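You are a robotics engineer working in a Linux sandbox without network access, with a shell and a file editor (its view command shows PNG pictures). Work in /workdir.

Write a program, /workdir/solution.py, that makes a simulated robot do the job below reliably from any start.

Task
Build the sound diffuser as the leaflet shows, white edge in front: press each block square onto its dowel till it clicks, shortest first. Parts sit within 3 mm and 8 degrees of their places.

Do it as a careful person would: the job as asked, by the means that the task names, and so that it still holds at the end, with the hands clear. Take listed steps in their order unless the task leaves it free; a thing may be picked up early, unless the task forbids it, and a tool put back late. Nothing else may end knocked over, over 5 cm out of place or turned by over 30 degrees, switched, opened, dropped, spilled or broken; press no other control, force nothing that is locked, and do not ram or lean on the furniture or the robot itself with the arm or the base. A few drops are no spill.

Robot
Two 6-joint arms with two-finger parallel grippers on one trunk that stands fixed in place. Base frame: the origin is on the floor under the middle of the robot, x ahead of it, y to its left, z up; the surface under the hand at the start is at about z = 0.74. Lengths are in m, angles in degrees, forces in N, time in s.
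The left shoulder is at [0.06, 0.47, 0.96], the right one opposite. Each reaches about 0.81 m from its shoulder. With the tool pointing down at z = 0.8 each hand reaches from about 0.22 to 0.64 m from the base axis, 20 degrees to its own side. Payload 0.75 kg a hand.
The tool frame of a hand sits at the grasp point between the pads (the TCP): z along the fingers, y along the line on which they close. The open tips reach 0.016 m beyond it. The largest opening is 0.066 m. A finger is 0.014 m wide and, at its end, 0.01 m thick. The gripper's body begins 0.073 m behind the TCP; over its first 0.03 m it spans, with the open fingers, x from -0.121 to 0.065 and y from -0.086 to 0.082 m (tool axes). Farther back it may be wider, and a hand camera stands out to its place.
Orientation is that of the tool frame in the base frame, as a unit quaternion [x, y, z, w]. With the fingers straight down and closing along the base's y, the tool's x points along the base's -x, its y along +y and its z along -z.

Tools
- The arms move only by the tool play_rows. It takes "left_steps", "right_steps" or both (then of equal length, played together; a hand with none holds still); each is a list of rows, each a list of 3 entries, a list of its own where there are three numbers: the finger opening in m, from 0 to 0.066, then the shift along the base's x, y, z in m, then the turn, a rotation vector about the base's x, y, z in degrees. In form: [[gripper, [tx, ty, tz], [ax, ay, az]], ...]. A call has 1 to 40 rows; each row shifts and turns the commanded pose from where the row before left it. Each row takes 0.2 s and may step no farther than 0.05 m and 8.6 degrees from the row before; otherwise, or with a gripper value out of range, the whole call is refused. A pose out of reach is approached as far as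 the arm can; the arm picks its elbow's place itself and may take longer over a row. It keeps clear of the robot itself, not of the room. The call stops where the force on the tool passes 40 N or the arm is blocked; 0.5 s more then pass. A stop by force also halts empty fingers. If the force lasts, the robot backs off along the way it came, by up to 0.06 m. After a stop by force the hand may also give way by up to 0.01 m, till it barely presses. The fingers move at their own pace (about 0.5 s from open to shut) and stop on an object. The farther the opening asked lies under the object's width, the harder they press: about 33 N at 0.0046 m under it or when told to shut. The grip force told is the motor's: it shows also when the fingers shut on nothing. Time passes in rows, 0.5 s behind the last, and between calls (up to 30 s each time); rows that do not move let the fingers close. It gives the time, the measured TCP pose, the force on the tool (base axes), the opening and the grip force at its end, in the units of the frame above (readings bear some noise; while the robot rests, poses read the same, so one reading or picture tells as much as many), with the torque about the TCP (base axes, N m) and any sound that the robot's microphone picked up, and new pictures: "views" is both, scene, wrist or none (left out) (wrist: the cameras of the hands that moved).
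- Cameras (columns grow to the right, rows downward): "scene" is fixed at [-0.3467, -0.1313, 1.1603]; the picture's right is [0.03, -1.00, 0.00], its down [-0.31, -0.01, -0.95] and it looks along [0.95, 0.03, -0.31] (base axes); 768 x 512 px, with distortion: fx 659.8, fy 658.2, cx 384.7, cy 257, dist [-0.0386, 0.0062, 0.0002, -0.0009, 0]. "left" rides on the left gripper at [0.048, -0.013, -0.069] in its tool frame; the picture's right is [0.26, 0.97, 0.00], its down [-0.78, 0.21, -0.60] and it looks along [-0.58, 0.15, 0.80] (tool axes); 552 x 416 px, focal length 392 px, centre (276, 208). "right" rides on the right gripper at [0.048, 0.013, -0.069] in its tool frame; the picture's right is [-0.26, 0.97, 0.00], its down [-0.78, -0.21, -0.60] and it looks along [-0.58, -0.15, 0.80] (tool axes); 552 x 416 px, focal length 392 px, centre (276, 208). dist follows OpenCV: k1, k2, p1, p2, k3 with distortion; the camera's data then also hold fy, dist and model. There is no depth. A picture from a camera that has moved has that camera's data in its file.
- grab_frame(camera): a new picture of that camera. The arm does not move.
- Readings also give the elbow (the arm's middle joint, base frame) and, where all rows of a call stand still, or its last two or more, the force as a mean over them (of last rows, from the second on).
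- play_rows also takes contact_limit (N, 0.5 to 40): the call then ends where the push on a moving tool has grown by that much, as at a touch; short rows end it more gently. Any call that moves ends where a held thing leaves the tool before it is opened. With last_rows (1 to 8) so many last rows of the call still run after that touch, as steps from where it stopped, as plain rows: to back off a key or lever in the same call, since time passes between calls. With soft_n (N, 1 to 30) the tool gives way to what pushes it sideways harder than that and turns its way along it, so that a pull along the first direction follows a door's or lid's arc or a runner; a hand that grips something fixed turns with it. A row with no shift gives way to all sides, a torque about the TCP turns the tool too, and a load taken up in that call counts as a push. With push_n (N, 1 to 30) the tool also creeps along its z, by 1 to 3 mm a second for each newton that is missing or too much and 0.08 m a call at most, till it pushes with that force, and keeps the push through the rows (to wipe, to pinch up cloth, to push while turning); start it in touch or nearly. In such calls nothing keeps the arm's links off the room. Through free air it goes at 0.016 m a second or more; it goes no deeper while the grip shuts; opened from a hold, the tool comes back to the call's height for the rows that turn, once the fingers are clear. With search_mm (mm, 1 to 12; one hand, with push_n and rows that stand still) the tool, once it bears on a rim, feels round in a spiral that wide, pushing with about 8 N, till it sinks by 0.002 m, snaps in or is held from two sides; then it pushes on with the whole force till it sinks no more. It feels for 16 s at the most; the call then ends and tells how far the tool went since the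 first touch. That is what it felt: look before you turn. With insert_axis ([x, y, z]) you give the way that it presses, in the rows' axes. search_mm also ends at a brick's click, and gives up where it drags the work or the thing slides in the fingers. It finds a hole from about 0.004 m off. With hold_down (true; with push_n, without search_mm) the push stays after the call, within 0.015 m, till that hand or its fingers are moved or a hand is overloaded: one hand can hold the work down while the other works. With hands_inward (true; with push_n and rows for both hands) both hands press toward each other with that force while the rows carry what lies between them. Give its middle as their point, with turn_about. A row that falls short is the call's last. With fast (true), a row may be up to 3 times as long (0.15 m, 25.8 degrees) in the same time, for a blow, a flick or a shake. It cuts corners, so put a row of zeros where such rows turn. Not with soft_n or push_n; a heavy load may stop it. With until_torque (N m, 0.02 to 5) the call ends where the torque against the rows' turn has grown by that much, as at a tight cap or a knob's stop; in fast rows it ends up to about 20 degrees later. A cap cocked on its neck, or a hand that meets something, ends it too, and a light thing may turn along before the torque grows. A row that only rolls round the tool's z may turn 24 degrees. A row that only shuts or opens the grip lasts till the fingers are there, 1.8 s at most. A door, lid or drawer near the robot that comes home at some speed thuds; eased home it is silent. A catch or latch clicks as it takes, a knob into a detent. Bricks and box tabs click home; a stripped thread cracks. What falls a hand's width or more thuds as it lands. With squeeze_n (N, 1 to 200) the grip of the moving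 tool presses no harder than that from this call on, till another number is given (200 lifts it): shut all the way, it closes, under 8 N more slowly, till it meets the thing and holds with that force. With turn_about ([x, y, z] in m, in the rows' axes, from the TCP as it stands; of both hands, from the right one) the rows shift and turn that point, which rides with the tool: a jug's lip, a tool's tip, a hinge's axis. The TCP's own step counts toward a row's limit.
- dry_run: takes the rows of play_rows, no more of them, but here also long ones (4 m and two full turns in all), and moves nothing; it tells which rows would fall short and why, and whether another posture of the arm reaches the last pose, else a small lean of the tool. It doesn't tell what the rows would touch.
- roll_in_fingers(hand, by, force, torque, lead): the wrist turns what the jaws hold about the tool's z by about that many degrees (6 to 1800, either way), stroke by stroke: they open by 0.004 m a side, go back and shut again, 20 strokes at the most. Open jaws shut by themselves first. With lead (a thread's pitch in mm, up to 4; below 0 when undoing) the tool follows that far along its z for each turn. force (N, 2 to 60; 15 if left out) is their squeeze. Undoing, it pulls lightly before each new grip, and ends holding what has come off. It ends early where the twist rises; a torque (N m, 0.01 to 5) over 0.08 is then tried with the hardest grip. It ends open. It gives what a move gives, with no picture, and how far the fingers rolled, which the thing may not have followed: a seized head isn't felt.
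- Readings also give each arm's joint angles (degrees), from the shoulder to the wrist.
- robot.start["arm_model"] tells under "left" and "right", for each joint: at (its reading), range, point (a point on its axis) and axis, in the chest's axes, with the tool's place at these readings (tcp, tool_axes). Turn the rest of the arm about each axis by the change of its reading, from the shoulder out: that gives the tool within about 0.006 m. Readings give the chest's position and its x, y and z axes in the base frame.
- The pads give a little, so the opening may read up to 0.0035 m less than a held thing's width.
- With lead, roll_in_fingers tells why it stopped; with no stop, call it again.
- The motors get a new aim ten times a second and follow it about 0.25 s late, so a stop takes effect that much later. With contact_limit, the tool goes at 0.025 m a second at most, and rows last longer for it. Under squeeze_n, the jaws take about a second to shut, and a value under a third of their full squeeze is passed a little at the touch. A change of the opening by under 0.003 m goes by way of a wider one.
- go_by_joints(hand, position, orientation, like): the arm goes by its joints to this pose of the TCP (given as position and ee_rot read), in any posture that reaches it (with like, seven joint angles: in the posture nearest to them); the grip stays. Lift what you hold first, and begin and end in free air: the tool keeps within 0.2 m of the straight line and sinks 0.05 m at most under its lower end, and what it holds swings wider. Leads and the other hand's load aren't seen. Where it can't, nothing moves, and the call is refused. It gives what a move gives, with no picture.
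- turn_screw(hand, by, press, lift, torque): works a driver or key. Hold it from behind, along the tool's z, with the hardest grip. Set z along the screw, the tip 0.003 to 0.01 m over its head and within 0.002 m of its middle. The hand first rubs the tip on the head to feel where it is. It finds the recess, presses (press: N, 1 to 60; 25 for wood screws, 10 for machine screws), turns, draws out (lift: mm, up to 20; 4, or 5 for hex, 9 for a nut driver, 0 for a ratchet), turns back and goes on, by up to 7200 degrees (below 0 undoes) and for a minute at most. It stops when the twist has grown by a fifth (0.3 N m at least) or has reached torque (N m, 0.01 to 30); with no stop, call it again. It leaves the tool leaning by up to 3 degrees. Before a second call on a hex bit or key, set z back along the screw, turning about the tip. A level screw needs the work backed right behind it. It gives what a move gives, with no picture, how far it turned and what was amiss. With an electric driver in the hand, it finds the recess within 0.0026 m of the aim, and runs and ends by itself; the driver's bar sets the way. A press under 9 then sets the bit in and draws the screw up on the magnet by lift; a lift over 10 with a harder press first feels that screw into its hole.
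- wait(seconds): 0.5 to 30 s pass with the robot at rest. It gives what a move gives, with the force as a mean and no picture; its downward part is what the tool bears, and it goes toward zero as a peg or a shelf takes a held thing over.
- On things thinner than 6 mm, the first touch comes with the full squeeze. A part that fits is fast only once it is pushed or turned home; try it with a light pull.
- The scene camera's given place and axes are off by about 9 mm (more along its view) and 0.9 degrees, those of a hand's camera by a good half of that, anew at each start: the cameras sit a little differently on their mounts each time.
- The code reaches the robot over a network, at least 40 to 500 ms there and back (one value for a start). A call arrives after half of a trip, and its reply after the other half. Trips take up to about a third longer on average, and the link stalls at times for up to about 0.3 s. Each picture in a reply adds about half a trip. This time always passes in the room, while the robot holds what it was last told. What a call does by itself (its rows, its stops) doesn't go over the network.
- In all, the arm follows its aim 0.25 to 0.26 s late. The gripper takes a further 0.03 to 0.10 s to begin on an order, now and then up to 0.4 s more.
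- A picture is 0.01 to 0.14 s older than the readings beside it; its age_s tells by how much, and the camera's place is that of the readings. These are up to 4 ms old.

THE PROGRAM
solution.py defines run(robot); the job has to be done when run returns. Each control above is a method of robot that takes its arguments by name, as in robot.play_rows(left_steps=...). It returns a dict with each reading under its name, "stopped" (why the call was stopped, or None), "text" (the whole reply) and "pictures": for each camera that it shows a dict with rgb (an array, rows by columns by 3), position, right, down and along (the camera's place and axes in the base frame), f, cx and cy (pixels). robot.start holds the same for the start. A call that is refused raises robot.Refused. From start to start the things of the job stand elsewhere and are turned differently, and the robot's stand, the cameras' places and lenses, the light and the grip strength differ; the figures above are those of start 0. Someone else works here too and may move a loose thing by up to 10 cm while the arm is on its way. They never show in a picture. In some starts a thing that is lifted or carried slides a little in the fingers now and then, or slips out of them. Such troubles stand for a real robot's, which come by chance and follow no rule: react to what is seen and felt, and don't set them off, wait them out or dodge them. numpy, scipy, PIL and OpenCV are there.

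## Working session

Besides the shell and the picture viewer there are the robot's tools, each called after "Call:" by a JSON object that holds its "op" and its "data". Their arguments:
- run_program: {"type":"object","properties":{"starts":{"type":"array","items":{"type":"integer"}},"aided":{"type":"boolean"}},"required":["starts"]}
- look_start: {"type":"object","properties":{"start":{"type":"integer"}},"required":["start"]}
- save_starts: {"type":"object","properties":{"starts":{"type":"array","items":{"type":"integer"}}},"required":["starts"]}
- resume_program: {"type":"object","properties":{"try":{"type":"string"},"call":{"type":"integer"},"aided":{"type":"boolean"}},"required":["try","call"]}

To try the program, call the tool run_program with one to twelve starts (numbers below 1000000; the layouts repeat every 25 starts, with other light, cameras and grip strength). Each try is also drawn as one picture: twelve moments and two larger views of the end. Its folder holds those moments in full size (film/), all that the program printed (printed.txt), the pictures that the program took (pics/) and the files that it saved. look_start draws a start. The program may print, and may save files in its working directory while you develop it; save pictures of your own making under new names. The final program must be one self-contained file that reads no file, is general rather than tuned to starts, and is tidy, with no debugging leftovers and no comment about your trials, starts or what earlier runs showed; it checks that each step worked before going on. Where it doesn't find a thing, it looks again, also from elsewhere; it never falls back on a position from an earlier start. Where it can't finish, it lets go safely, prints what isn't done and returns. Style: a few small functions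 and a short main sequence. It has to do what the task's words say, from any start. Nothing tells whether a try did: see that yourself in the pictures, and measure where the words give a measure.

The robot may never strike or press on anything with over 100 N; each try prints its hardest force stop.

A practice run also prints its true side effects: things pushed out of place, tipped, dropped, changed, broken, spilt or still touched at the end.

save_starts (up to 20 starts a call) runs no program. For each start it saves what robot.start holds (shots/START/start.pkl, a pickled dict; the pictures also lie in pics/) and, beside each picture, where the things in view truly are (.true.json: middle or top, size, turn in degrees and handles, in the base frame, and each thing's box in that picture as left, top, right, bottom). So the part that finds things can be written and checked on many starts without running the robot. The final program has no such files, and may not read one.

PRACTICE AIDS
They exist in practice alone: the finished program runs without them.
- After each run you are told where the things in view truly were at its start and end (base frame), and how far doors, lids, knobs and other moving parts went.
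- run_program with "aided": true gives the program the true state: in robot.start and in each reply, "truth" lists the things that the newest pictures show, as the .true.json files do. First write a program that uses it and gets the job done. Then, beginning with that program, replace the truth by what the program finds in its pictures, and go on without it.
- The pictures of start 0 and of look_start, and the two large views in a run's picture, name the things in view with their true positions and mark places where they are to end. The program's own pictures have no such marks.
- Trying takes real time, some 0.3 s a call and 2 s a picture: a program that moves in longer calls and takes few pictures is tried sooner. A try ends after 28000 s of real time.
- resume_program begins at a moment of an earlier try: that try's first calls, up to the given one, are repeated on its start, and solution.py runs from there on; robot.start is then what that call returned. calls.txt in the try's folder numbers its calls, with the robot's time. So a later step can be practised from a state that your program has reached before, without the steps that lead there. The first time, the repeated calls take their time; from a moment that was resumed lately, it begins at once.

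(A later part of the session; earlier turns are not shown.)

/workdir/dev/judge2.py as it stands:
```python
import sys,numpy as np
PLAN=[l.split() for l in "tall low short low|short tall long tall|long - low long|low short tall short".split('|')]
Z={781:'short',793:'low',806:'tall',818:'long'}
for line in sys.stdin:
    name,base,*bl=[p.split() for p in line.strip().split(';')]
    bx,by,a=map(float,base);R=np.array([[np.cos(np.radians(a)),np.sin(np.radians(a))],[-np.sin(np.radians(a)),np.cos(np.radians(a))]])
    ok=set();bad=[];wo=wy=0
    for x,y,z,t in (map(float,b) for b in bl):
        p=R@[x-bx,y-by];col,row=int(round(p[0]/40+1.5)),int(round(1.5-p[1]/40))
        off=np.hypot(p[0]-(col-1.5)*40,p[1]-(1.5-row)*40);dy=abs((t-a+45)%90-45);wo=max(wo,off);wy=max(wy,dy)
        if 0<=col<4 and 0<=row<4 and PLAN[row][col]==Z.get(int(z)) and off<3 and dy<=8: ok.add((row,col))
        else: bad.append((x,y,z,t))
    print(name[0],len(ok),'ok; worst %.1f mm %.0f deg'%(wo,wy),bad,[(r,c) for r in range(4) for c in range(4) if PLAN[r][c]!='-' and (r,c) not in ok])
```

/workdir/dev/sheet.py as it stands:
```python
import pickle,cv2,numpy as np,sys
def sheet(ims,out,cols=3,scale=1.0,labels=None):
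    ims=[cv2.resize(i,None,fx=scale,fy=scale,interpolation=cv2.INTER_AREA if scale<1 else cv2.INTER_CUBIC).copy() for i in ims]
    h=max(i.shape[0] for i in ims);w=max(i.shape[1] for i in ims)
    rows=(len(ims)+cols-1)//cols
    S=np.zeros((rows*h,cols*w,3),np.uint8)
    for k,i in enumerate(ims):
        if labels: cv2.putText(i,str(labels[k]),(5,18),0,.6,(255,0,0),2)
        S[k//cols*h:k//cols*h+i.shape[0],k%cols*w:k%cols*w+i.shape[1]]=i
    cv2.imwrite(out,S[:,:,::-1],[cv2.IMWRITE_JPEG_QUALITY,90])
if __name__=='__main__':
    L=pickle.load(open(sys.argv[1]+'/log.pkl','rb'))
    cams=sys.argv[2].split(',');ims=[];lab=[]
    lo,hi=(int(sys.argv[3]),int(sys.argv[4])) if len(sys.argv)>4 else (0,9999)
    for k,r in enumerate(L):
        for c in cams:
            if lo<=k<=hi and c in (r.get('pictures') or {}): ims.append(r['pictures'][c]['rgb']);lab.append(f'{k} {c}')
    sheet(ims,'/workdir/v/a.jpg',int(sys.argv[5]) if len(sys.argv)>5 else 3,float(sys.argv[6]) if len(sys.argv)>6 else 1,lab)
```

Call:
{"op": "run_program", "data": {"starts": [600,601,602,603,604,609,611,613,618,620,622,631]}}

```text
start 600: the program ran to its end; ended at 1053 s after 565 calls; force stops 0; side effects: none; picture: runs/037_start600/film.png
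truly, at the start (base frame, m): diffuser base middle [0.588, -0.196, 0.761], turned -36.0 degrees; low block middle [0.346, 0.076, 0.774], turned -47.0 degrees; short block middle [0.296, 0.029, 0.761], turned -47.0 degrees; tall block middle [0.396, 0.124, 0.786], turned -47.0 degrees; short block middle [0.343, -0.021, 0.761], turned -47.0 degrees; long block middle [0.446, 0.171, 0.799], turned -47.0 degrees; low block middle [0.393, 0.026, 0.774], turned -47.0 degrees; long block middle [0.494, 0.121, 0.799], turned -47.0 degrees; short block middle [0.39, -0.071, 0.761], turned -47.0 degrees; tall block middle [0.443, 0.073, 0.786], turned -47.0 degrees; long block middle [0.541, 0.07, 0.799], turned -47.0 degrees; tall block middle [0.491, 0.023, 0.786], turned -47.0 degrees; tall block middle [0.538, -0.027, 0.786], turned -47.0 degrees; low block middle [0.44, -0.024, 0.774], turned -47.0 degrees; short block middle [0.437, -0.122, 0.761], turned -47.0 degrees; low block middle [0.488, -0.074, 0.774], turned -47.0 degrees
truly, at the end (base frame, m): diffuser base middle [0.588, -0.196, 0.761], turned -36.0 degrees; low block middle [0.504, -0.209, 0.793], turned -37.0 degrees; short block middle [0.536, -0.233, 0.781], turned -126.0 degrees; tall block middle [0.569, -0.256, 0.806], turned -36.0 degrees; short block middle [0.601, -0.28, 0.781], turned -36.0 degrees; long block middle [0.528, -0.177, 0.818], turned -36.0 degrees; low block middle [0.592, -0.224, 0.793], turned -37.0 degrees; long block middle [0.625, -0.248, 0.818], turned -36.0 degrees; short block middle [0.552, -0.145, 0.781], turned -36.0 degrees; tall block middle [0.584, -0.168, 0.806], turned -36.0 degrees; long block middle [0.616, -0.192, 0.818], turned -37.0 degrees; tall block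 middle [0.575, -0.112, 0.806], turned -37.0 degrees; tall block middle [0.648, -0.216, 0.806], turned -36.0 degrees; low block middle [0.608, -0.136, 0.793], turned -36.0 degrees; short block middle [0.64, -0.16, 0.781], turned -37.0 degrees; low block middle [0.672, -0.183, 0.793], turned -37.0 degrees
Trouble: the block is not in the fingers
15 of 15 blocks are pressed on.

start 601: the program ran to its end; ended at 992 s after 592 calls; force stops 0; side effects: none; picture: runs/037_start601/film.png
truly, at the start (base frame, m): diffuser base middle [0.554, -0.143, 0.761], turned -57.0 degrees; low block middle [0.332, 0.137, 0.774], turned -45.0 degrees; short block middle [0.283, 0.088, 0.761], turned -45.0 degrees; tall block middle [0.38, 0.186, 0.786], turned -45.0 degrees; short block middle [0.332, 0.04, 0.761], turned -45.0 degrees; long block middle [0.429, 0.235, 0.799], turned -45.0 degrees; low block middle [0.381, 0.089, 0.774], turned -45.0 degrees; long block middle [0.478, 0.187, 0.799], turned -45.0 degrees; short block middle [0.381, -0.009, 0.761], turned -45.0 degrees; tall block middle [0.429, 0.138, 0.786], turned -45.0 degrees; long block middle [0.527, 0.138, 0.799], turned -45.0 degrees; tall block middle [0.478, 0.089, 0.786], turned -45.0 degrees; tall block middle [0.527, 0.04, 0.786], turned -45.0 degrees; low block middle [0.43, 0.04, 0.774], turned -45.0 degrees; short block middle [0.43, -0.058, 0.761], turned -45.0 degrees; low block middle [0.479, -0.009, 0.774], turned -45.0 degrees
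truly, at the end (base frame, m): diffuser base middle [0.553, -0.144, 0.761], turned -56.0 degrees; low block middle [0.47, -0.127, 0.793], turned -56.0 degrees; short block middle [0.492, -0.161, 0.781], turned 34.0 degrees; tall block middle [0.515, -0.194, 0.806], turned -146.0 degrees; short block middle [0.537, -0.227, 0.781], turned -56.0 degrees; long block middle [0.503, -0.105, 0.818], turned -56.0 degrees; low block middle [0.548, -0.171, 0.793], turned -56.0 degrees; long block middle [0.57, -0.205, 0.818], turned -57.0 degrees; short block middle [0.536, -0.083, 0.781], turned -56.0 degrees; tall block middle [0.559, -0.116, 0.806], turned -146.0 degrees; long block middle [0.581, -0.149, 0.818], turned -57.0 degrees; tall block middle [0.604, -0.182, 0.806], turned -57.0 degrees; tall block middle [0.57, -0.06, 0.806], turned -56.0 degrees; low block middle [0.592, -0.093, 0.793], turned -56.0 degrees; low block middle [0.637, -0.16, 0.793], turned -56.0 degrees; block board middle [0.43, 0.089, 0.744], turned -45.0 degrees
15 of 15 blocks are pressed on.

start 602: the program ran to its end; ended at 1097 s after 571 calls; force stops 0; side effects: none; picture: runs/037_start602/film.png
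truly, at the start (base frame, m): diffuser base middle [0.573, -0.13, 0.761], turned -53.0 degrees; low block middle [0.326, 0.128, 0.774], turned -45.0 degrees; short block middle [0.277, 0.08, 0.761], turned -45.0 degrees; tall block middle [0.375, 0.177, 0.786], turned -45.0 degrees; long block middle [0.425, 0.225, 0.799], turned -45.0 degrees; low block middle [0.375, 0.079, 0.774], turned -45.0 degrees; long block middle [0.473, 0.176, 0.799], turned -45.0 degrees; short block middle [0.374, -0.018, 0.761], turned -45.0 degrees; tall block middle [0.424, 0.128, 0.786], turned -45.0 degrees; long block middle [0.521, 0.127, 0.799], turned -45.0 degrees; tall block middle [0.472, 0.079, 0.786], turned -45.0 degrees; tall block middle [0.521, 0.03, 0.786], turned -45.0 degrees; low block middle [0.423, 0.03, 0.774], turned -45.0 degrees; short block middle [0.423, -0.067, 0.761], turned -45.0 degrees; low block middle [0.472, -0.019, 0.774], turned -45.0 degrees; block board middle [0.424, 0.079, 0.744], turned -45.0 degrees
truly, at the end (base frame, m): diffuser base middle [0.572, -0.131, 0.761], turned -54.0 degrees; low block middle [0.488, -0.118, 0.793], turned -54.0 degrees; short block middle [0.553, -0.07, 0.781], turned -54.0 degrees; tall block middle [0.536, -0.182, 0.806], turned -144.0 degrees; short block middle [0.633, -0.111, 0.781], turned -54.0 degrees; long block middle [0.521, -0.094, 0.818], turned -54.0 degrees; low block middle [0.568, -0.158, 0.793], turned -54.0 degrees; long block middle [0.592, -0.191, 0.818], turned -55.0 degrees; short block middle [0.512, -0.15, 0.781], turned -144.0 degrees; tall block middle [0.624, -0.167, 0.806], turned -54.0 degrees; long block middle [0.6, -0.135, 0.818], turned -54.0 degrees; tall block middle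 [0.577, -0.103, 0.806], turned -54.0 degrees; tall block middle [0.585, -0.047, 0.806], turned -54.0 degrees; low block middle [0.609, -0.079, 0.793], turned -54.0 degrees; short block middle [0.559, -0.214, 0.781], turned -54.0 degrees; low block middle [0.656, -0.143, 0.793], turned -53.0 degrees
Trouble: a low block is not where it was
15 of 15 blocks are pressed on.

start 603: the program ran to its end; ended at 1239 s after 696 calls; force stops 0; side effects: none; picture: runs/037_start603/film.png
truly, at the start (base frame, m): diffuser base middle [0.588, -0.136, 0.761], turned -51.0 degrees; low block middle [0.35, 0.149, 0.774], turned -46.0 degrees; short block middle [0.301, 0.101, 0.761], turned -46.0 degrees; tall block middle [0.4, 0.197, 0.786], turned -46.0 degrees; short block middle [0.349, 0.051, 0.761], turned -46.0 degrees; long block middle [0.449, 0.245, 0.799], turned -46.0 degrees; low block middle [0.398, 0.099, 0.774], turned -46.0 degrees; long block middle [0.497, 0.195, 0.799], turned -46.0 degrees; short block middle [0.397, 0.002, 0.761], turned -46.0 degrees; tall block middle [0.448, 0.147, 0.786], turned -46.0 degrees; long block middle [0.546, 0.146, 0.799], turned -46.0 degrees; tall block middle [0.496, 0.098, 0.786], turned -46.0 degrees; tall block middle [0.544, 0.048, 0.786], turned -46.0 degrees; low block middle [0.447, 0.05, 0.774], turned -46.0 degrees; short block middle [0.445, -0.048, 0.761], turned -46.0 degrees; low block middle [0.495, 0.0, 0.774], turned -46.0 degrees
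truly, at the end (base frame, m): diffuser base middle [0.585, -0.133, 0.761], turned -50.0 degrees; low block middle [0.618, -0.078, 0.793], turned -50.0 degrees; short block middle [0.526, -0.156, 0.781], turned -140.0 degrees; tall block middle [0.552, -0.187, 0.806], turned -140.0 degrees; short block middle [0.644, -0.109, 0.781], turned -50.0 degrees; long block middle [0.531, -0.1, 0.818], turned -50.0 degrees; low block middle [0.67, -0.139, 0.793], turned -50.0 degrees; long block middle [0.609, -0.191, 0.818], turned -50.0 degrees; short block middle [0.578, -0.217, 0.781], turned -50.0 degrees; tall block middle [0.587, -0.104, 0.806], turned -140.0 degrees; long block middle [0.613, -0.135, 0.818], turned -50.0 degrees; tall block middle [0.639, -0.165, 0.806], turned -50.0 degrees; tall block middle [0.592, -0.048, 0.806], turned -50.0 degrees; low block middle [0.5, -0.126, 0.793], turned -50.0 degrees; short block middle [0.561, -0.074, 0.781], turned -49.0 degrees; low block middle [0.583, -0.161, 0.793], turned -50.0 degrees
Trouble: a low block is not where it was
Trouble: the block is not in the fingers
15 of 15 blocks are pressed on.

start 604: the program ran to its end; ended at 1109 s after 562 calls; force stops 0; side effects: none; picture: runs/037_start604/film.png
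truly, at the start (base frame, m): diffuser base middle [0.6, -0.128, 0.761], turned -46.0 degrees; low block middle [0.337, 0.13, 0.774], turned -45.0 degrees; short block middle [0.289, 0.081, 0.761], turned -45.0 degrees; tall block middle [0.386, 0.179, 0.786], turned -45.0 degrees; short block middle [0.337, 0.033, 0.761], turned -45.0 degrees; long block middle [0.435, 0.228, 0.799], turned -45.0 degrees; low block middle [0.386, 0.081, 0.774], turned -45.0 degrees; long block middle [0.484, 0.179, 0.799], turned -45.0 degrees; short block middle [0.386, -0.016, 0.761], turned -45.0 degrees; tall block middle [0.435, 0.13, 0.786], turned -45.0 degrees; long block middle [0.532, 0.13, 0.799], turned -45.0 degrees; tall block middle [0.484, 0.081, 0.786], turned -45.0 degrees; tall block middle [0.532, 0.033, 0.786], turned -45.0 degrees; low block middle [0.435, 0.033, 0.774], turned -45.0 degrees; short block middle [0.435, -0.065, 0.761], turned -45.0 degrees; low block middle [0.484, -0.016, 0.774], turned -45.0 degrees
truly, at the end (base frame, m): diffuser base middle [0.601, -0.128, 0.761], turned -46.0 degrees; low block middle [0.516, -0.126, 0.793], turned -46.0 degrees; short block middle [0.544, -0.155, 0.781], turned -136.0 degrees; tall block middle [0.572, -0.184, 0.806], turned -136.0 degrees; short block middle [0.6, -0.212, 0.781], turned -46.0 degrees; long block middle [0.545, -0.098, 0.818], turned -46.0 degrees; low block middle [0.686, -0.129, 0.793], turned -46.0 degrees; long block middle [0.628, -0.185, 0.818], turned -46.0 degrees; short block middle [0.574, -0.071, 0.781], turned -46.0 degrees; tall block middle [0.601, -0.099, 0.806], turned -46.0 degrees; long block middle [0.629, -0.128, 0.818], turned -46.0 degrees; tall block middle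 [0.657, -0.157, 0.806], turned -46.0 degrees; tall block middle [0.602, -0.043, 0.806], turned -46.0 degrees; low block middle [0.6, -0.156, 0.793], turned -46.0 degrees; short block middle [0.658, -0.1, 0.781], turned -136.0 degrees; low block middle [0.63, -0.071, 0.793], turned -46.0 degrees
15 of 15 blocks are pressed on.

start 609: the program ran to its end; ended at 905 s after 539 calls; force stops 0; side effects: none; picture: runs/037_start609/film.png
truly, at the start (base frame, m): diffuser base middle [0.591, -0.201, 0.761], turned -44.0 degrees; low block middle [0.337, 0.059, 0.774], turned -45.0 degrees; short block middle [0.288, 0.011, 0.761], turned -45.0 degrees; tall block middle [0.386, 0.108, 0.786], turned -45.0 degrees; short block middle [0.337, -0.038, 0.761], turned -45.0 degrees; long block middle [0.435, 0.157, 0.799], turned -45.0 degrees; low block middle [0.386, 0.011, 0.774], turned -45.0 degrees; long block middle [0.484, 0.108, 0.799], turned -45.0 degrees; short block middle [0.386, -0.087, 0.761], turned -45.0 degrees; tall block middle [0.435, 0.059, 0.786], turned -45.0 degrees; long block middle [0.532, 0.059, 0.799], turned -45.0 degrees; tall block middle [0.484, 0.011, 0.786], turned -45.0 degrees; tall block middle [0.532, -0.038, 0.786], turned -45.0 degrees; low block middle [0.435, -0.038, 0.774], turned -45.0 degrees; short block middle [0.435, -0.136, 0.761], turned -45.0 degrees; low block middle [0.484, -0.087, 0.774], turned -45.0 degrees
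truly, at the end (base frame, m): diffuser base middle [0.591, -0.201, 0.761], turned -44.0 degrees; low block middle [0.618, -0.144, 0.793], turned -44.0 degrees; short block middle [0.535, -0.231, 0.781], turned -134.0 degrees; tall block middle [0.564, -0.259, 0.806], turned -44.0 degrees; short block middle [0.592, -0.286, 0.781], turned -44.0 degrees; long block middle [0.62, -0.258, 0.818], turned -44.0 degrees; low block middle [0.676, -0.2, 0.793], turned -44.0 degrees; long block middle [0.534, -0.174, 0.818], turned -134.0 degrees; short block middle [0.562, -0.145, 0.781], turned -44.0 degrees; tall block middle [0.59, -0.173, 0.806], turned -45.0 degrees; long block middle [0.619, -0.201, 0.818], turned -44.0 degrees; tall block middle [0.589, -0.117, 0.806], turned -44.0 degrees; tall block middle [0.648, -0.229, 0.806], turned -44.0 degrees; low block middle [0.506, -0.203, 0.793], turned -44.0 degrees; short block middle [0.647, -0.172, 0.781], turned -44.0 degrees; low block middle [0.591, -0.23, 0.793], turned -44.0 degrees
Trouble: a low block is not where it was
15 of 15 blocks are pressed on.

start 611: the program ran to its end; ended at 848 s after 516 calls; force stops 0; side effects: none; picture: runs/037_start611/film.png
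truly, at the start (base frame, m): diffuser base middle [0.602, -0.192, 0.761], turned -48.0 degrees; low block middle [0.337, 0.059, 0.774], turned -45.0 degrees; short block middle [0.288, 0.011, 0.761], turned -45.0 degrees; tall block middle [0.386, 0.108, 0.786], turned -45.0 degrees; short block middle [0.337, -0.038, 0.761], turned -45.0 degrees; long block middle [0.435, 0.157, 0.799], turned -45.0 degrees; low block middle [0.386, 0.011, 0.774], turned -45.0 degrees; long block middle [0.484, 0.108, 0.799], turned -45.0 degrees; short block middle [0.386, -0.087, 0.761], turned -45.0 degrees; tall block middle [0.435, 0.059, 0.786], turned -45.0 degrees; long block middle [0.532, 0.059, 0.799], turned -45.0 degrees; tall block middle [0.484, 0.011, 0.786], turned -45.0 degrees; tall block middle [0.532, -0.038, 0.786], turned -45.0 degrees; low block middle [0.435, -0.038, 0.774], turned -45.0 degrees; short block middle [0.435, -0.136, 0.761], turned -45.0 degrees; low block middle [0.484, -0.087, 0.774], turned -45.0 degrees
truly, at the end (base frame, m): diffuser base middle [0.601, -0.192, 0.761], turned -48.0 degrees; low block middle [0.686, -0.197, 0.793], turned -49.0 degrees; short block middle [0.543, -0.218, 0.781], turned -138.0 degrees; tall block middle [0.57, -0.247, 0.806], turned -48.0 degrees; long block middle [0.546, -0.161, 0.818], turned -48.0 degrees; low block middle [0.517, -0.188, 0.793], turned -48.0 degrees; long block middle [0.627, -0.25, 0.818], turned -48.0 degrees; short block middle [0.597, -0.277, 0.781], turned -49.0 degrees; tall block middle [0.603, -0.164, 0.806], turned -49.0 degrees; long block middle [0.63, -0.194, 0.818], turned -49.0 degrees; tall block middle [0.656, -0.224, 0.806], turned -49.0 degrees; tall block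 middle [0.606, -0.108, 0.806], turned -48.0 degrees; low block middle [0.6, -0.221, 0.793], turned -48.0 degrees; short block middle [0.576, -0.134, 0.781], turned -48.0 degrees; low block middle [0.633, -0.137, 0.793], turned -49.0 degrees
15 of 15 blocks are pressed on.

start 613: the program ran to its end; ended at 1249 s after 725 calls; force stops 0; side effects: none; picture: runs/037_start613/film.png
truly, at the start (base frame, m): diffuser base middle [0.573, -0.083, 0.761], turned -51.0 degrees; low block middle [0.337, 0.201, 0.774], turned -45.0 degrees; short block middle [0.289, 0.152, 0.761], turned -45.0 degrees; tall block middle [0.386, 0.25, 0.786], turned -45.0 degrees; short block middle [0.337, 0.103, 0.761], turned -45.0 degrees; long block middle [0.435, 0.298, 0.799], turned -45.0 degrees; low block middle [0.386, 0.152, 0.774], turned -45.0 degrees; long block middle [0.484, 0.25, 0.799], turned -45.0 degrees; short block middle [0.386, 0.054, 0.761], turned -45.0 degrees; tall block middle [0.435, 0.201, 0.786], turned -45.0 degrees; long block middle [0.532, 0.201, 0.799], turned -45.0 degrees; tall block middle [0.484, 0.152, 0.786], turned -45.0 degrees; tall block middle [0.532, 0.103, 0.786], turned -45.0 degrees; low block middle [0.435, 0.103, 0.774], turned -45.0 degrees; short block middle [0.435, 0.006, 0.761], turned -45.0 degrees; low block middle [0.484, 0.054, 0.774], turned -45.0 degrees
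truly, at the end (base frame, m): diffuser base middle [0.574, -0.082, 0.761], turned -51.0 degrees; low block middle [0.49, -0.074, 0.793], turned -141.0 degrees; short block middle [0.515, -0.105, 0.781], turned -50.0 degrees; tall block middle [0.628, -0.115, 0.806], turned -141.0 degrees; short block middle [0.566, -0.166, 0.781], turned -50.0 degrees; long block middle [0.521, -0.048, 0.818], turned -50.0 degrees; low block middle [0.571, -0.11, 0.793], turned -141.0 degrees; long block middle [0.597, -0.141, 0.818], turned -51.0 degrees; short block middle [0.633, -0.059, 0.781], turned -51.0 degrees; tall block middle [0.577, -0.054, 0.806], turned -141.0 degrees; long block middle [0.602, -0.085, 0.818], turned -50.0 degrees; tall block middle [0.541, -0.135, 0.806], turned -141.0 degrees; tall block middle [0.582, 0.003, 0.806], turned -51.0 degrees; low block middle [0.608, -0.028, 0.793], turned -51.0 degrees; short block middle [0.551, -0.023, 0.781], turned -51.0 degrees; low block middle [0.659, -0.09, 0.793], turned -51.0 degrees
15 of 15 blocks are pressed on.

start 618: the program ran to its end; ended at 910 s after 494 calls; force stops 0; side effects: none; picture: runs/037_start618/film.png
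truly, at the start (base frame, m): diffuser base middle [0.577, -0.22, 0.761], turned -41.0 degrees; low block middle [0.337, 0.059, 0.774], turned -45.0 degrees; short block middle [0.288, 0.011, 0.761], turned -45.0 degrees; tall block middle [0.386, 0.108, 0.786], turned -45.0 degrees; short block middle [0.337, -0.038, 0.761], turned -45.0 degrees; long block middle [0.435, 0.157, 0.799], turned -45.0 degrees; low block middle [0.386, 0.011, 0.774], turned -45.0 degrees; long block middle [0.484, 0.108, 0.799], turned -45.0 degrees; short block middle [0.386, -0.087, 0.761], turned -45.0 degrees; tall block middle [0.435, 0.059, 0.786], turned -45.0 degrees; long block middle [0.532, 0.059, 0.799], turned -45.0 degrees; tall block middle [0.484, 0.011, 0.786], turned -45.0 degrees; tall block middle [0.532, -0.038, 0.786], turned -45.0 degrees; low block middle [0.435, -0.038, 0.774], turned -45.0 degrees; short block middle [0.435, -0.136, 0.761], turned -45.0 degrees; low block middle [0.484, -0.087, 0.774], turned -45.0 degrees
truly, at the end (base frame, m): diffuser base middle [0.574, -0.222, 0.761], turned -42.0 degrees; low block middle [0.489, -0.226, 0.793], turned -42.0 degrees; short block middle [0.519, -0.253, 0.781], turned -132.0 degrees; tall block middle [0.549, -0.28, 0.806], turned -42.0 degrees; short block middle [0.579, -0.306, 0.781], turned -42.0 degrees; long block middle [0.516, -0.197, 0.818], turned -42.0 degrees; low block middle [0.576, -0.25, 0.793], turned -41.0 degrees; long block middle [0.605, -0.276, 0.818], turned -42.0 degrees; short block middle [0.542, -0.167, 0.781], turned -42.0 degrees; tall block middle [0.572, -0.193, 0.806], turned -42.0 degrees; long block middle [0.602, -0.22, 0.818], turned -42.0 degrees; tall block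 middle [0.569, -0.137, 0.806], turned -41.0 degrees; tall block middle [0.632, -0.246, 0.806], turned -42.0 degrees; low block middle [0.599, -0.163, 0.793], turned -42.0 degrees; short block middle [0.629, -0.19, 0.781], turned -42.0 degrees; low block middle [0.659, -0.217, 0.793], turned -41.0 degrees
15 of 15 blocks are pressed on.

start 620: the program ran to its end; ended at 1072 s after 521 calls; force stops 0; side effects: none; picture: runs/037_start620/film.png
truly, at the start (base frame, m): diffuser base middle [0.576, -0.231, 0.761], turned -40.0 degrees; low block middle [0.343, 0.072, 0.774], turned -46.0 degrees; short block middle [0.294, 0.024, 0.761], turned -46.0 degrees; tall block middle [0.392, 0.12, 0.786], turned -46.0 degrees; short block middle [0.342, -0.026, 0.761], turned -46.0 degrees; long block middle [0.441, 0.169, 0.799], turned -46.0 degrees; low block middle [0.391, 0.023, 0.774], turned -46.0 degrees; long block middle [0.49, 0.119, 0.799], turned -46.0 degrees; short block middle [0.39, -0.075, 0.761], turned -46.0 degrees; tall block middle [0.44, 0.071, 0.786], turned -46.0 degrees; long block middle [0.538, 0.07, 0.799], turned -46.0 degrees; tall block middle [0.489, 0.022, 0.786], turned -46.0 degrees; tall block middle [0.537, -0.027, 0.786], turned -46.0 degrees; low block middle [0.44, -0.027, 0.774], turned -46.0 degrees; short block middle [0.439, -0.124, 0.761], turned -46.0 degrees; low block middle [0.488, -0.076, 0.774], turned -46.0 degrees
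truly, at the end (base frame, m): diffuser base middle [0.576, -0.231, 0.761], turned -40.0 degrees; low block middle [0.492, -0.238, 0.793], turned -40.0 degrees; short block middle [0.522, -0.264, 0.781], turned -130.0 degrees; tall block middle [0.569, -0.146, 0.806], turned -40.0 degrees; short block middle [0.583, -0.315, 0.781], turned -40.0 degrees; long block middle [0.518, -0.207, 0.818], turned -40.0 degrees; low block middle [0.579, -0.259, 0.793], turned -40.0 degrees; long block middle [0.604, -0.228, 0.818], turned -41.0 degrees; short block middle [0.543, -0.177, 0.781], turned -40.0 degrees; tall block middle [0.635, -0.254, 0.806], turned -40.0 degrees; long block middle [0.609, -0.285, 0.818], turned -40.0 degrees; tall block middle [0.553, -0.29, 0.806], turned -41.0 degrees; tall block middle [0.574, -0.203, 0.806], turned -41.0 degrees; low block middle [0.6, -0.172, 0.793], turned -41.0 degrees; short block middle [0.63, -0.198, 0.781], turned -40.0 degrees; low block middle [0.661, -0.224, 0.793], turned -41.0 degrees
15 of 15 blocks are pressed on.

start 622: the program ran to its end; ended at 1162 s after 637 calls; force stops 0; side effects: none; picture: runs/037_start622/film.png
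truly, at the start (base frame, m): diffuser base middle [0.592, -0.133, 0.761], turned -49.0 degrees; low block middle [0.376, 0.173, 0.774], turned -43.0 degrees; short block middle [0.329, 0.122, 0.761], turned -43.0 degrees; tall block middle [0.422, 0.223, 0.786], turned -43.0 degrees; short block middle [0.379, 0.075, 0.761], turned -43.0 degrees; long block middle [0.469, 0.274, 0.799], turned -43.0 degrees; low block middle [0.426, 0.126, 0.774], turned -43.0 degrees; long block middle [0.52, 0.227, 0.799], turned -43.0 degrees; short block middle [0.43, 0.028, 0.761], turned -43.0 degrees; tall block middle [0.473, 0.176, 0.786], turned -43.0 degrees; long block middle [0.571, 0.18, 0.799], turned -43.0 degrees; tall block middle [0.524, 0.13, 0.786], turned -43.0 degrees; tall block middle [0.574, 0.083, 0.786], turned -43.0 degrees; low block middle [0.477, 0.079, 0.774], turned -43.0 degrees; short block middle [0.481, -0.019, 0.761], turned -43.0 degrees; low block middle [0.528, 0.032, 0.774], turned -43.0 degrees
truly, at the end (base frame, m): diffuser base middle [0.593, -0.132, 0.761], turned -49.0 degrees; low block middle [0.508, -0.127, 0.793], turned -138.0 degrees; short block middle [0.535, -0.157, 0.781], turned -138.0 degrees; tall block middle [0.598, -0.048, 0.806], turned -139.0 degrees; short block middle [0.588, -0.217, 0.781], turned -49.0 degrees; long block middle [0.538, -0.101, 0.818], turned -49.0 degrees; low block middle [0.591, -0.161, 0.793], turned -49.0 degrees; long block middle [0.618, -0.191, 0.818], turned -49.0 degrees; short block middle [0.651, -0.108, 0.781], turned -49.0 degrees; tall block middle [0.648, -0.164, 0.806], turned -139.0 degrees; long block middle [0.621, -0.134, 0.818], turned -48.0 degrees; tall block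 middle [0.595, -0.104, 0.806], turned -139.0 degrees; tall block middle [0.561, -0.187, 0.806], turned -138.0 degrees; low block middle [0.625, -0.078, 0.793], turned -49.0 degrees; short block middle [0.568, -0.074, 0.781], turned -49.0 degrees; low block middle [0.678, -0.138, 0.793], turned -48.0 degrees
15 of 15 blocks are pressed on.

start 631: the program ran to its end; ended at 1003 s after 542 calls; force stops 0; side effects: none; picture: runs/037_start631/film.png
truly, at the start (base frame, m): diffuser base middle [0.611, -0.168, 0.761], turned -34.0 degrees; short block middle [0.29, 0.023, 0.761], turned -47.0 degrees; tall block middle [0.391, 0.118, 0.786], turned -47.0 degrees; short block middle [0.338, -0.027, 0.761], turned -47.0 degrees; long block middle [0.441, 0.165, 0.799], turned -47.0 degrees; low block middle [0.388, 0.02, 0.774], turned -47.0 degrees; long block middle [0.488, 0.115, 0.799], turned -47.0 degrees; short block middle [0.385, -0.077, 0.761], turned -47.0 degrees; tall block middle [0.438, 0.068, 0.786], turned -47.0 degrees; long block middle [0.536, 0.065, 0.799], turned -47.0 degrees; tall block middle [0.485, 0.017, 0.786], turned -47.0 degrees; tall block middle [0.533, -0.033, 0.786], turned -47.0 degrees; low block middle [0.435, -0.03, 0.774], turned -47.0 degrees; short block middle [0.432, -0.127, 0.761], turned -47.0 degrees; low block middle [0.482, -0.08, 0.774], turned -47.0 degrees; block board middle [0.437, 0.019, 0.744], turned -47.0 degrees
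truly, at the end (base frame, m): diffuser base middle [0.612, -0.168, 0.761], turned -34.0 degrees; low block middle [0.695, -0.152, 0.793], turned -34.0 degrees; short block middle [0.562, -0.207, 0.781], turned -125.0 degrees; tall block middle [0.595, -0.229, 0.806], turned -34.0 degrees; short block middle [0.629, -0.251, 0.781], turned -34.0 degrees; long block middle [0.551, -0.151, 0.818], turned -34.0 degrees; low block middle [0.529, -0.185, 0.793], turned -34.0 degrees; long block middle [0.651, -0.218, 0.818], turned -33.0 degrees; short block middle [0.573, -0.118, 0.781], turned -34.0 degrees; tall block middle [0.607, -0.14, 0.806], turned -34.0 degrees; long block middle [0.64, -0.163, 0.818], turned -34.0 degrees; tall block middle [0.673, -0.185, 0.806], turned -34.0 degrees; tall block middle [0.596, -0.085, 0.806], turned -34.0 degrees; low block middle [0.629, -0.107, 0.793], turned -34.0 degrees; short block middle [0.662, -0.129, 0.781], turned -124.0 degrees; low block middle [0.618, -0.196, 0.793], turned -34.0 degrees
Trouble: a short block is not where it was
15 of 15 blocks are pressed on.
```

```bash
cd /workdir; cat > /tmp/j.txt <<'E'
600;588 -196 -36;504 -209 793 -37;536 -233 781 -126;569 -256 806 -36;601 -280 781 -36;528 -177 818 -36;592 -224 793 -37;625 -248 818 -36;552 -145 781 -36;584 -168 806 -36;616 -192 818 -37;575 -112 806 -37;648 -216 806 -36;608 -136 793 -36;640 -160 781 -37;672 -183 793 -37
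601;553 -144 -56;470 -127 793 -56;492 -161 781 34;515 -194 806 -146;537 -227 781 -56;503 -105 818 -56;548 -171 793 -56;570 -205 818 -57;536 -83 781 -56;559 -116 806 -146;581 -149 818 -57;604 -182 806 -57;570 -60 806 -56;592 -93 793 -56;637 -160 793 -56
602;572 -131 -54;488 -118 793 -54;553 -70 781 -54;536 -182 806 -144;633 -111 781 -54;521 -94 818 -54;568 -158 793 -54;592 -191 818 -55;512 -150 781 -144;624 -167 806 -54;600 -135 818 -54;577 -103 806 -54;585 -47 806 -54;609 -79 793 -54;559 -214 781 -54;656 -143 793 -53
603;585 -133 -50;618 -78 793 -50;526 -156 781 -140;552 -187 806 -140;644 -109 781 -50;531 -100 818 -50;670 -139 793 -50;609 -191 818 -50;578 -217 781 -50;587 -104 806 -140;613 -135 818 -50;639 -165 806 -50;592 -48 806 -50;500 -126 793 -50;561 -74 781 -49;583 -161 793 -50
604;601 -128 -46;516 -126 793 -46;544 -155 781 -136;572 -184 806 -136;600 -212 781 -46;545 -98 818 -46;686 -129 793 -46;628 -185 818 -46;574 -71 781 -46;601 -99 806 -46;629 -128 818 -46;657 -157 806 -46;602 -43 806 -46;600 -156 793 -46;658 -100 781 -136;630 -71 793 -46
609;591 -201 -44;618 -144 793 -44;535 -231 781 -134;564 -259 806 -44;592 -286 781 -44;620 -258 818 -44;676 -200 793 -44;534 -174 818 -134;562 -145 781 -44;590 -173 806 -45;619 -201 818 -44;589 -117 806 -44;648 -229 806 -44;506 -203 793 -44;647 -172 781 -44;591 -230 793 -44
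611;601 -192 -48;686 -197 793 -49;543 -218 781 -138;570 -247 806 -48;546 -161 818 -48;517 -188 793 -48;627 -250 818 -48;597 -277 781 -49;603 -164 806 -49;630 -194 818 -49;656 -224 806 -49;606 -108 806 -48;600 -221 793 -48;576 -134 781 -48;633 -137 793 -49
613;574 -82 -51;490 -74 793 -141;515 -105 781 -50;628 -115 806 -141;566 -166 781 -50;521 -48 818 -50;571 -110 793 -141;597 -141 818 -51;633 -59 781 -51;577 -54 806 -141;602 -85 818 -50;541 -135 806 -141;582 3 806 -51;608 -28 793 -51;551 -23 781 -51;659 -90 793 -51
618;574 -222 -42;489 -226 793 -42;519 -253 781 -132;549 -280 806 -42;579 -306 781 -42;516 -197 818 -42;576 -250 793 -41;605 -276 818 -42;542 -167 781 -42;572 -193 806 -42;602 -220 818 -42;569 -137 806 -41;632 -246 806 -42;599 -163 793 -42;629 -190 781 -42;659 -217 793 -41
620;576 -231 -40;492 -238 793 -40;522 -264 781 -130;569 -146 806 -40;583 -315 781 -40;518 -207 818 -40;579 -259 793 -40;604 -228 818 -41;543 -177 781 -40;635 -254 806 -40;609 -285 818 -40;553 -290 806 -41;574 -203 806 -41;600 -172 793 -41;630 -198 781 -40;661 -224 793 -41
622;593 -132 -49;508 -127 793 -138;535 -157 781 -138;598 -48 806 -139;588 -217 781 -49;538 -101 818 -49;591 -161 793 -49;618 -191 818 -49;651 -108 781 -49;648 -164 806 -139;621 -134 818 -48;595 -104 806 -139;561 -187 806 -138;625 -78 793 -49;568 -74 781 -49;678 -138 793 -48
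631;612 -168 -34;695 -152 793 -34;562 -207 781 -125;595 -229 806 -34;629 -251 781 -34;551 -151 818 -34;529 -185 793 -34;651 -218 818 -33;573 -118 781 -34;607 -140 806 -34;640 -163 818 -34;673 -185 806 -34;596 -85 806 -34;629 -107 793 -34;662 -129 781 -124;618 -196 793 -34
E
python dev/judge2.py < /tmp/j.txt; cmp solution.py runs/037_start600/solution.py && cmp solution.py final_v6.py && echo same; ls runs/037_start601/film; python - <<'E'
import sys,glob;sys.path.insert(0,'dev')
from sheet import sheet
import cv2
ims=[];lab=[]
for s in (601,611):
    f=sorted(glob.glob(f'runs/037_start{s}/film/*'))
    for p in (f[5],f[-1]):
        ims.append(cv2.imread(p)[:,:,::-1]);lab.append(f'{s} {p.split("/")[-1]}');print(p,ims[-1].shape)
sheet(ims,'v/a.jpg',2,1.2,lab)
E
```

```text
600 15 ok; worst 1.0 mm 1 deg [] []
601 14 ok; worst 1.1 mm 1 deg [] [(0, 2)]
602 15 ok; worst 1.3 mm 1 deg [] []
603 15 ok; worst 1.5 mm 1 deg [] []
604 15 ok; worst 1.0 mm 0 deg [] []
609 15 ok; worst 1.0 mm 1 deg [] []
611 14 ok; worst 0.9 mm 1 deg [] [(0, 2)]
613 15 ok; worst 1.3 mm 1 deg [] []
618 15 ok; worst 1.3 mm 1 deg [] []
620 15 ok; worst 1.1 mm 1 deg [] []
622 15 ok; worst 1.3 mm 1 deg [] []
631 15 ok; worst 0.9 mm 1 deg [] []
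same
00_0s.png
01_47s.png
02_81s.png
03_125s.png
04_173s.png
05_250s.png
06_315s.png
07_443s.png
08_607s.png
09_790s.png
10_878s.png
11_992s.png
runs/037_start601/film/05_250s.png (400, 640, 3)
runs/037_start601/film/11_992s.png (400, 640, 3)
runs/037_start611/film/05_219s.png (400, 640, 3)
runs/037_start611/film/11_848s.png (400, 640, 3)
```

View /workdir/v/a.jpg

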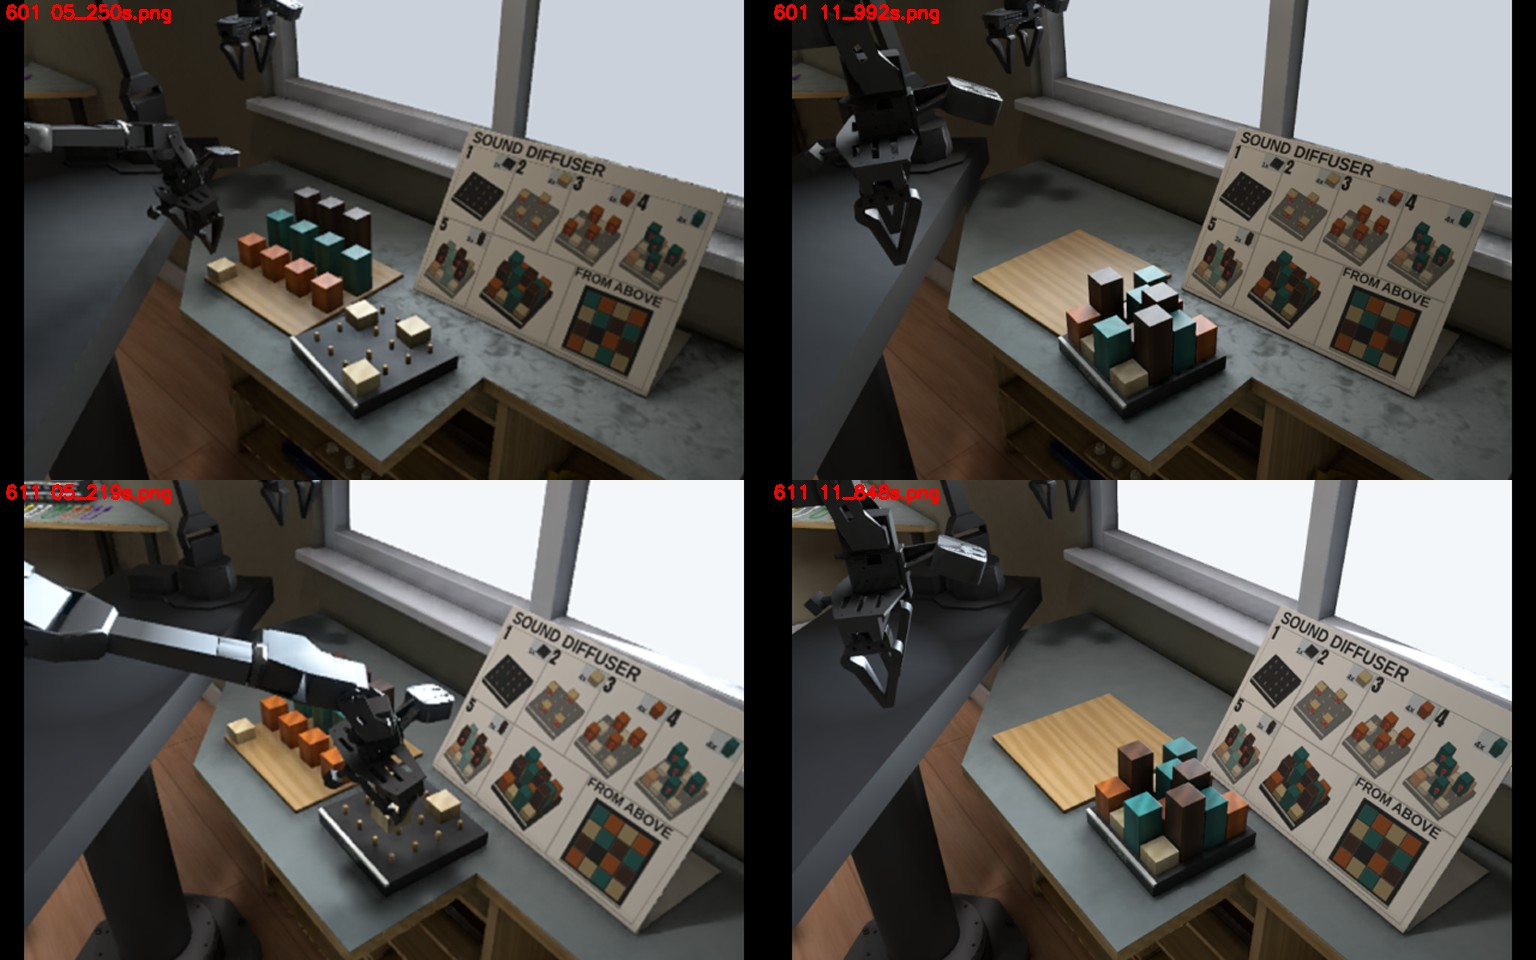

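```bash
cd /workdir; python - <<'E'
import sys,glob;sys.path.insert(0,'dev')
from sheet import sheet
import cv2
ims=[];lab=[]
for s in (601,611):
    f=sorted(glob.glob(f'runs/037_start{s}/pics/*_right.png'))
    for p in f[-16:]:
        ims.append(cv2.imread(p)[:,:,::-1]);lab.append(f'{s} {p.split("/")[-1][:3]}')
sheet(ims,'v/a.jpg',8,.4,lab)
E
```

```text
(no output)
```

View /workdir/v/a.jpg

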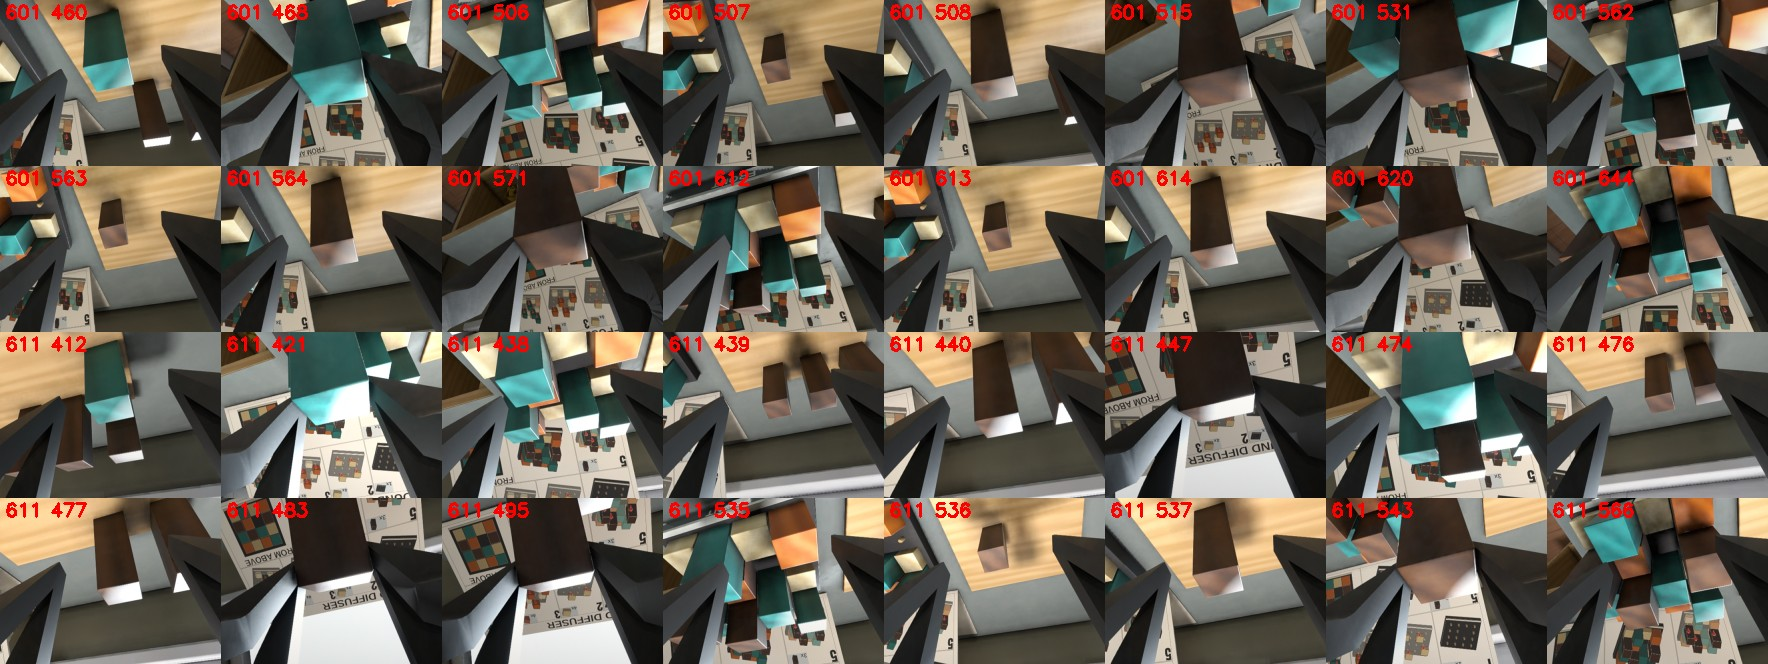

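```bash
cd /workdir; cmp solution.py runs/036_start506/solution.py && cmp solution.py runs/037_start631/solution.py && echo "solution.py is the file that ran"; grep -n "open(\|pickle\|imwrite\|truth\|debug" solution.py; awk 'length>120' solution.py | wc -l; cat runs/03[67]_*/printed.txt | sort | uniq -c
```

```text
solution.py is the file that ran
0
     24 15 of 15 blocks are pressed on.
      1 Trouble: a long block doesn't click
      3 Trouble: a low block is not where it was
      2 Trouble: a short block is not where it was
      6 Trouble: the block is not in the fingers
```

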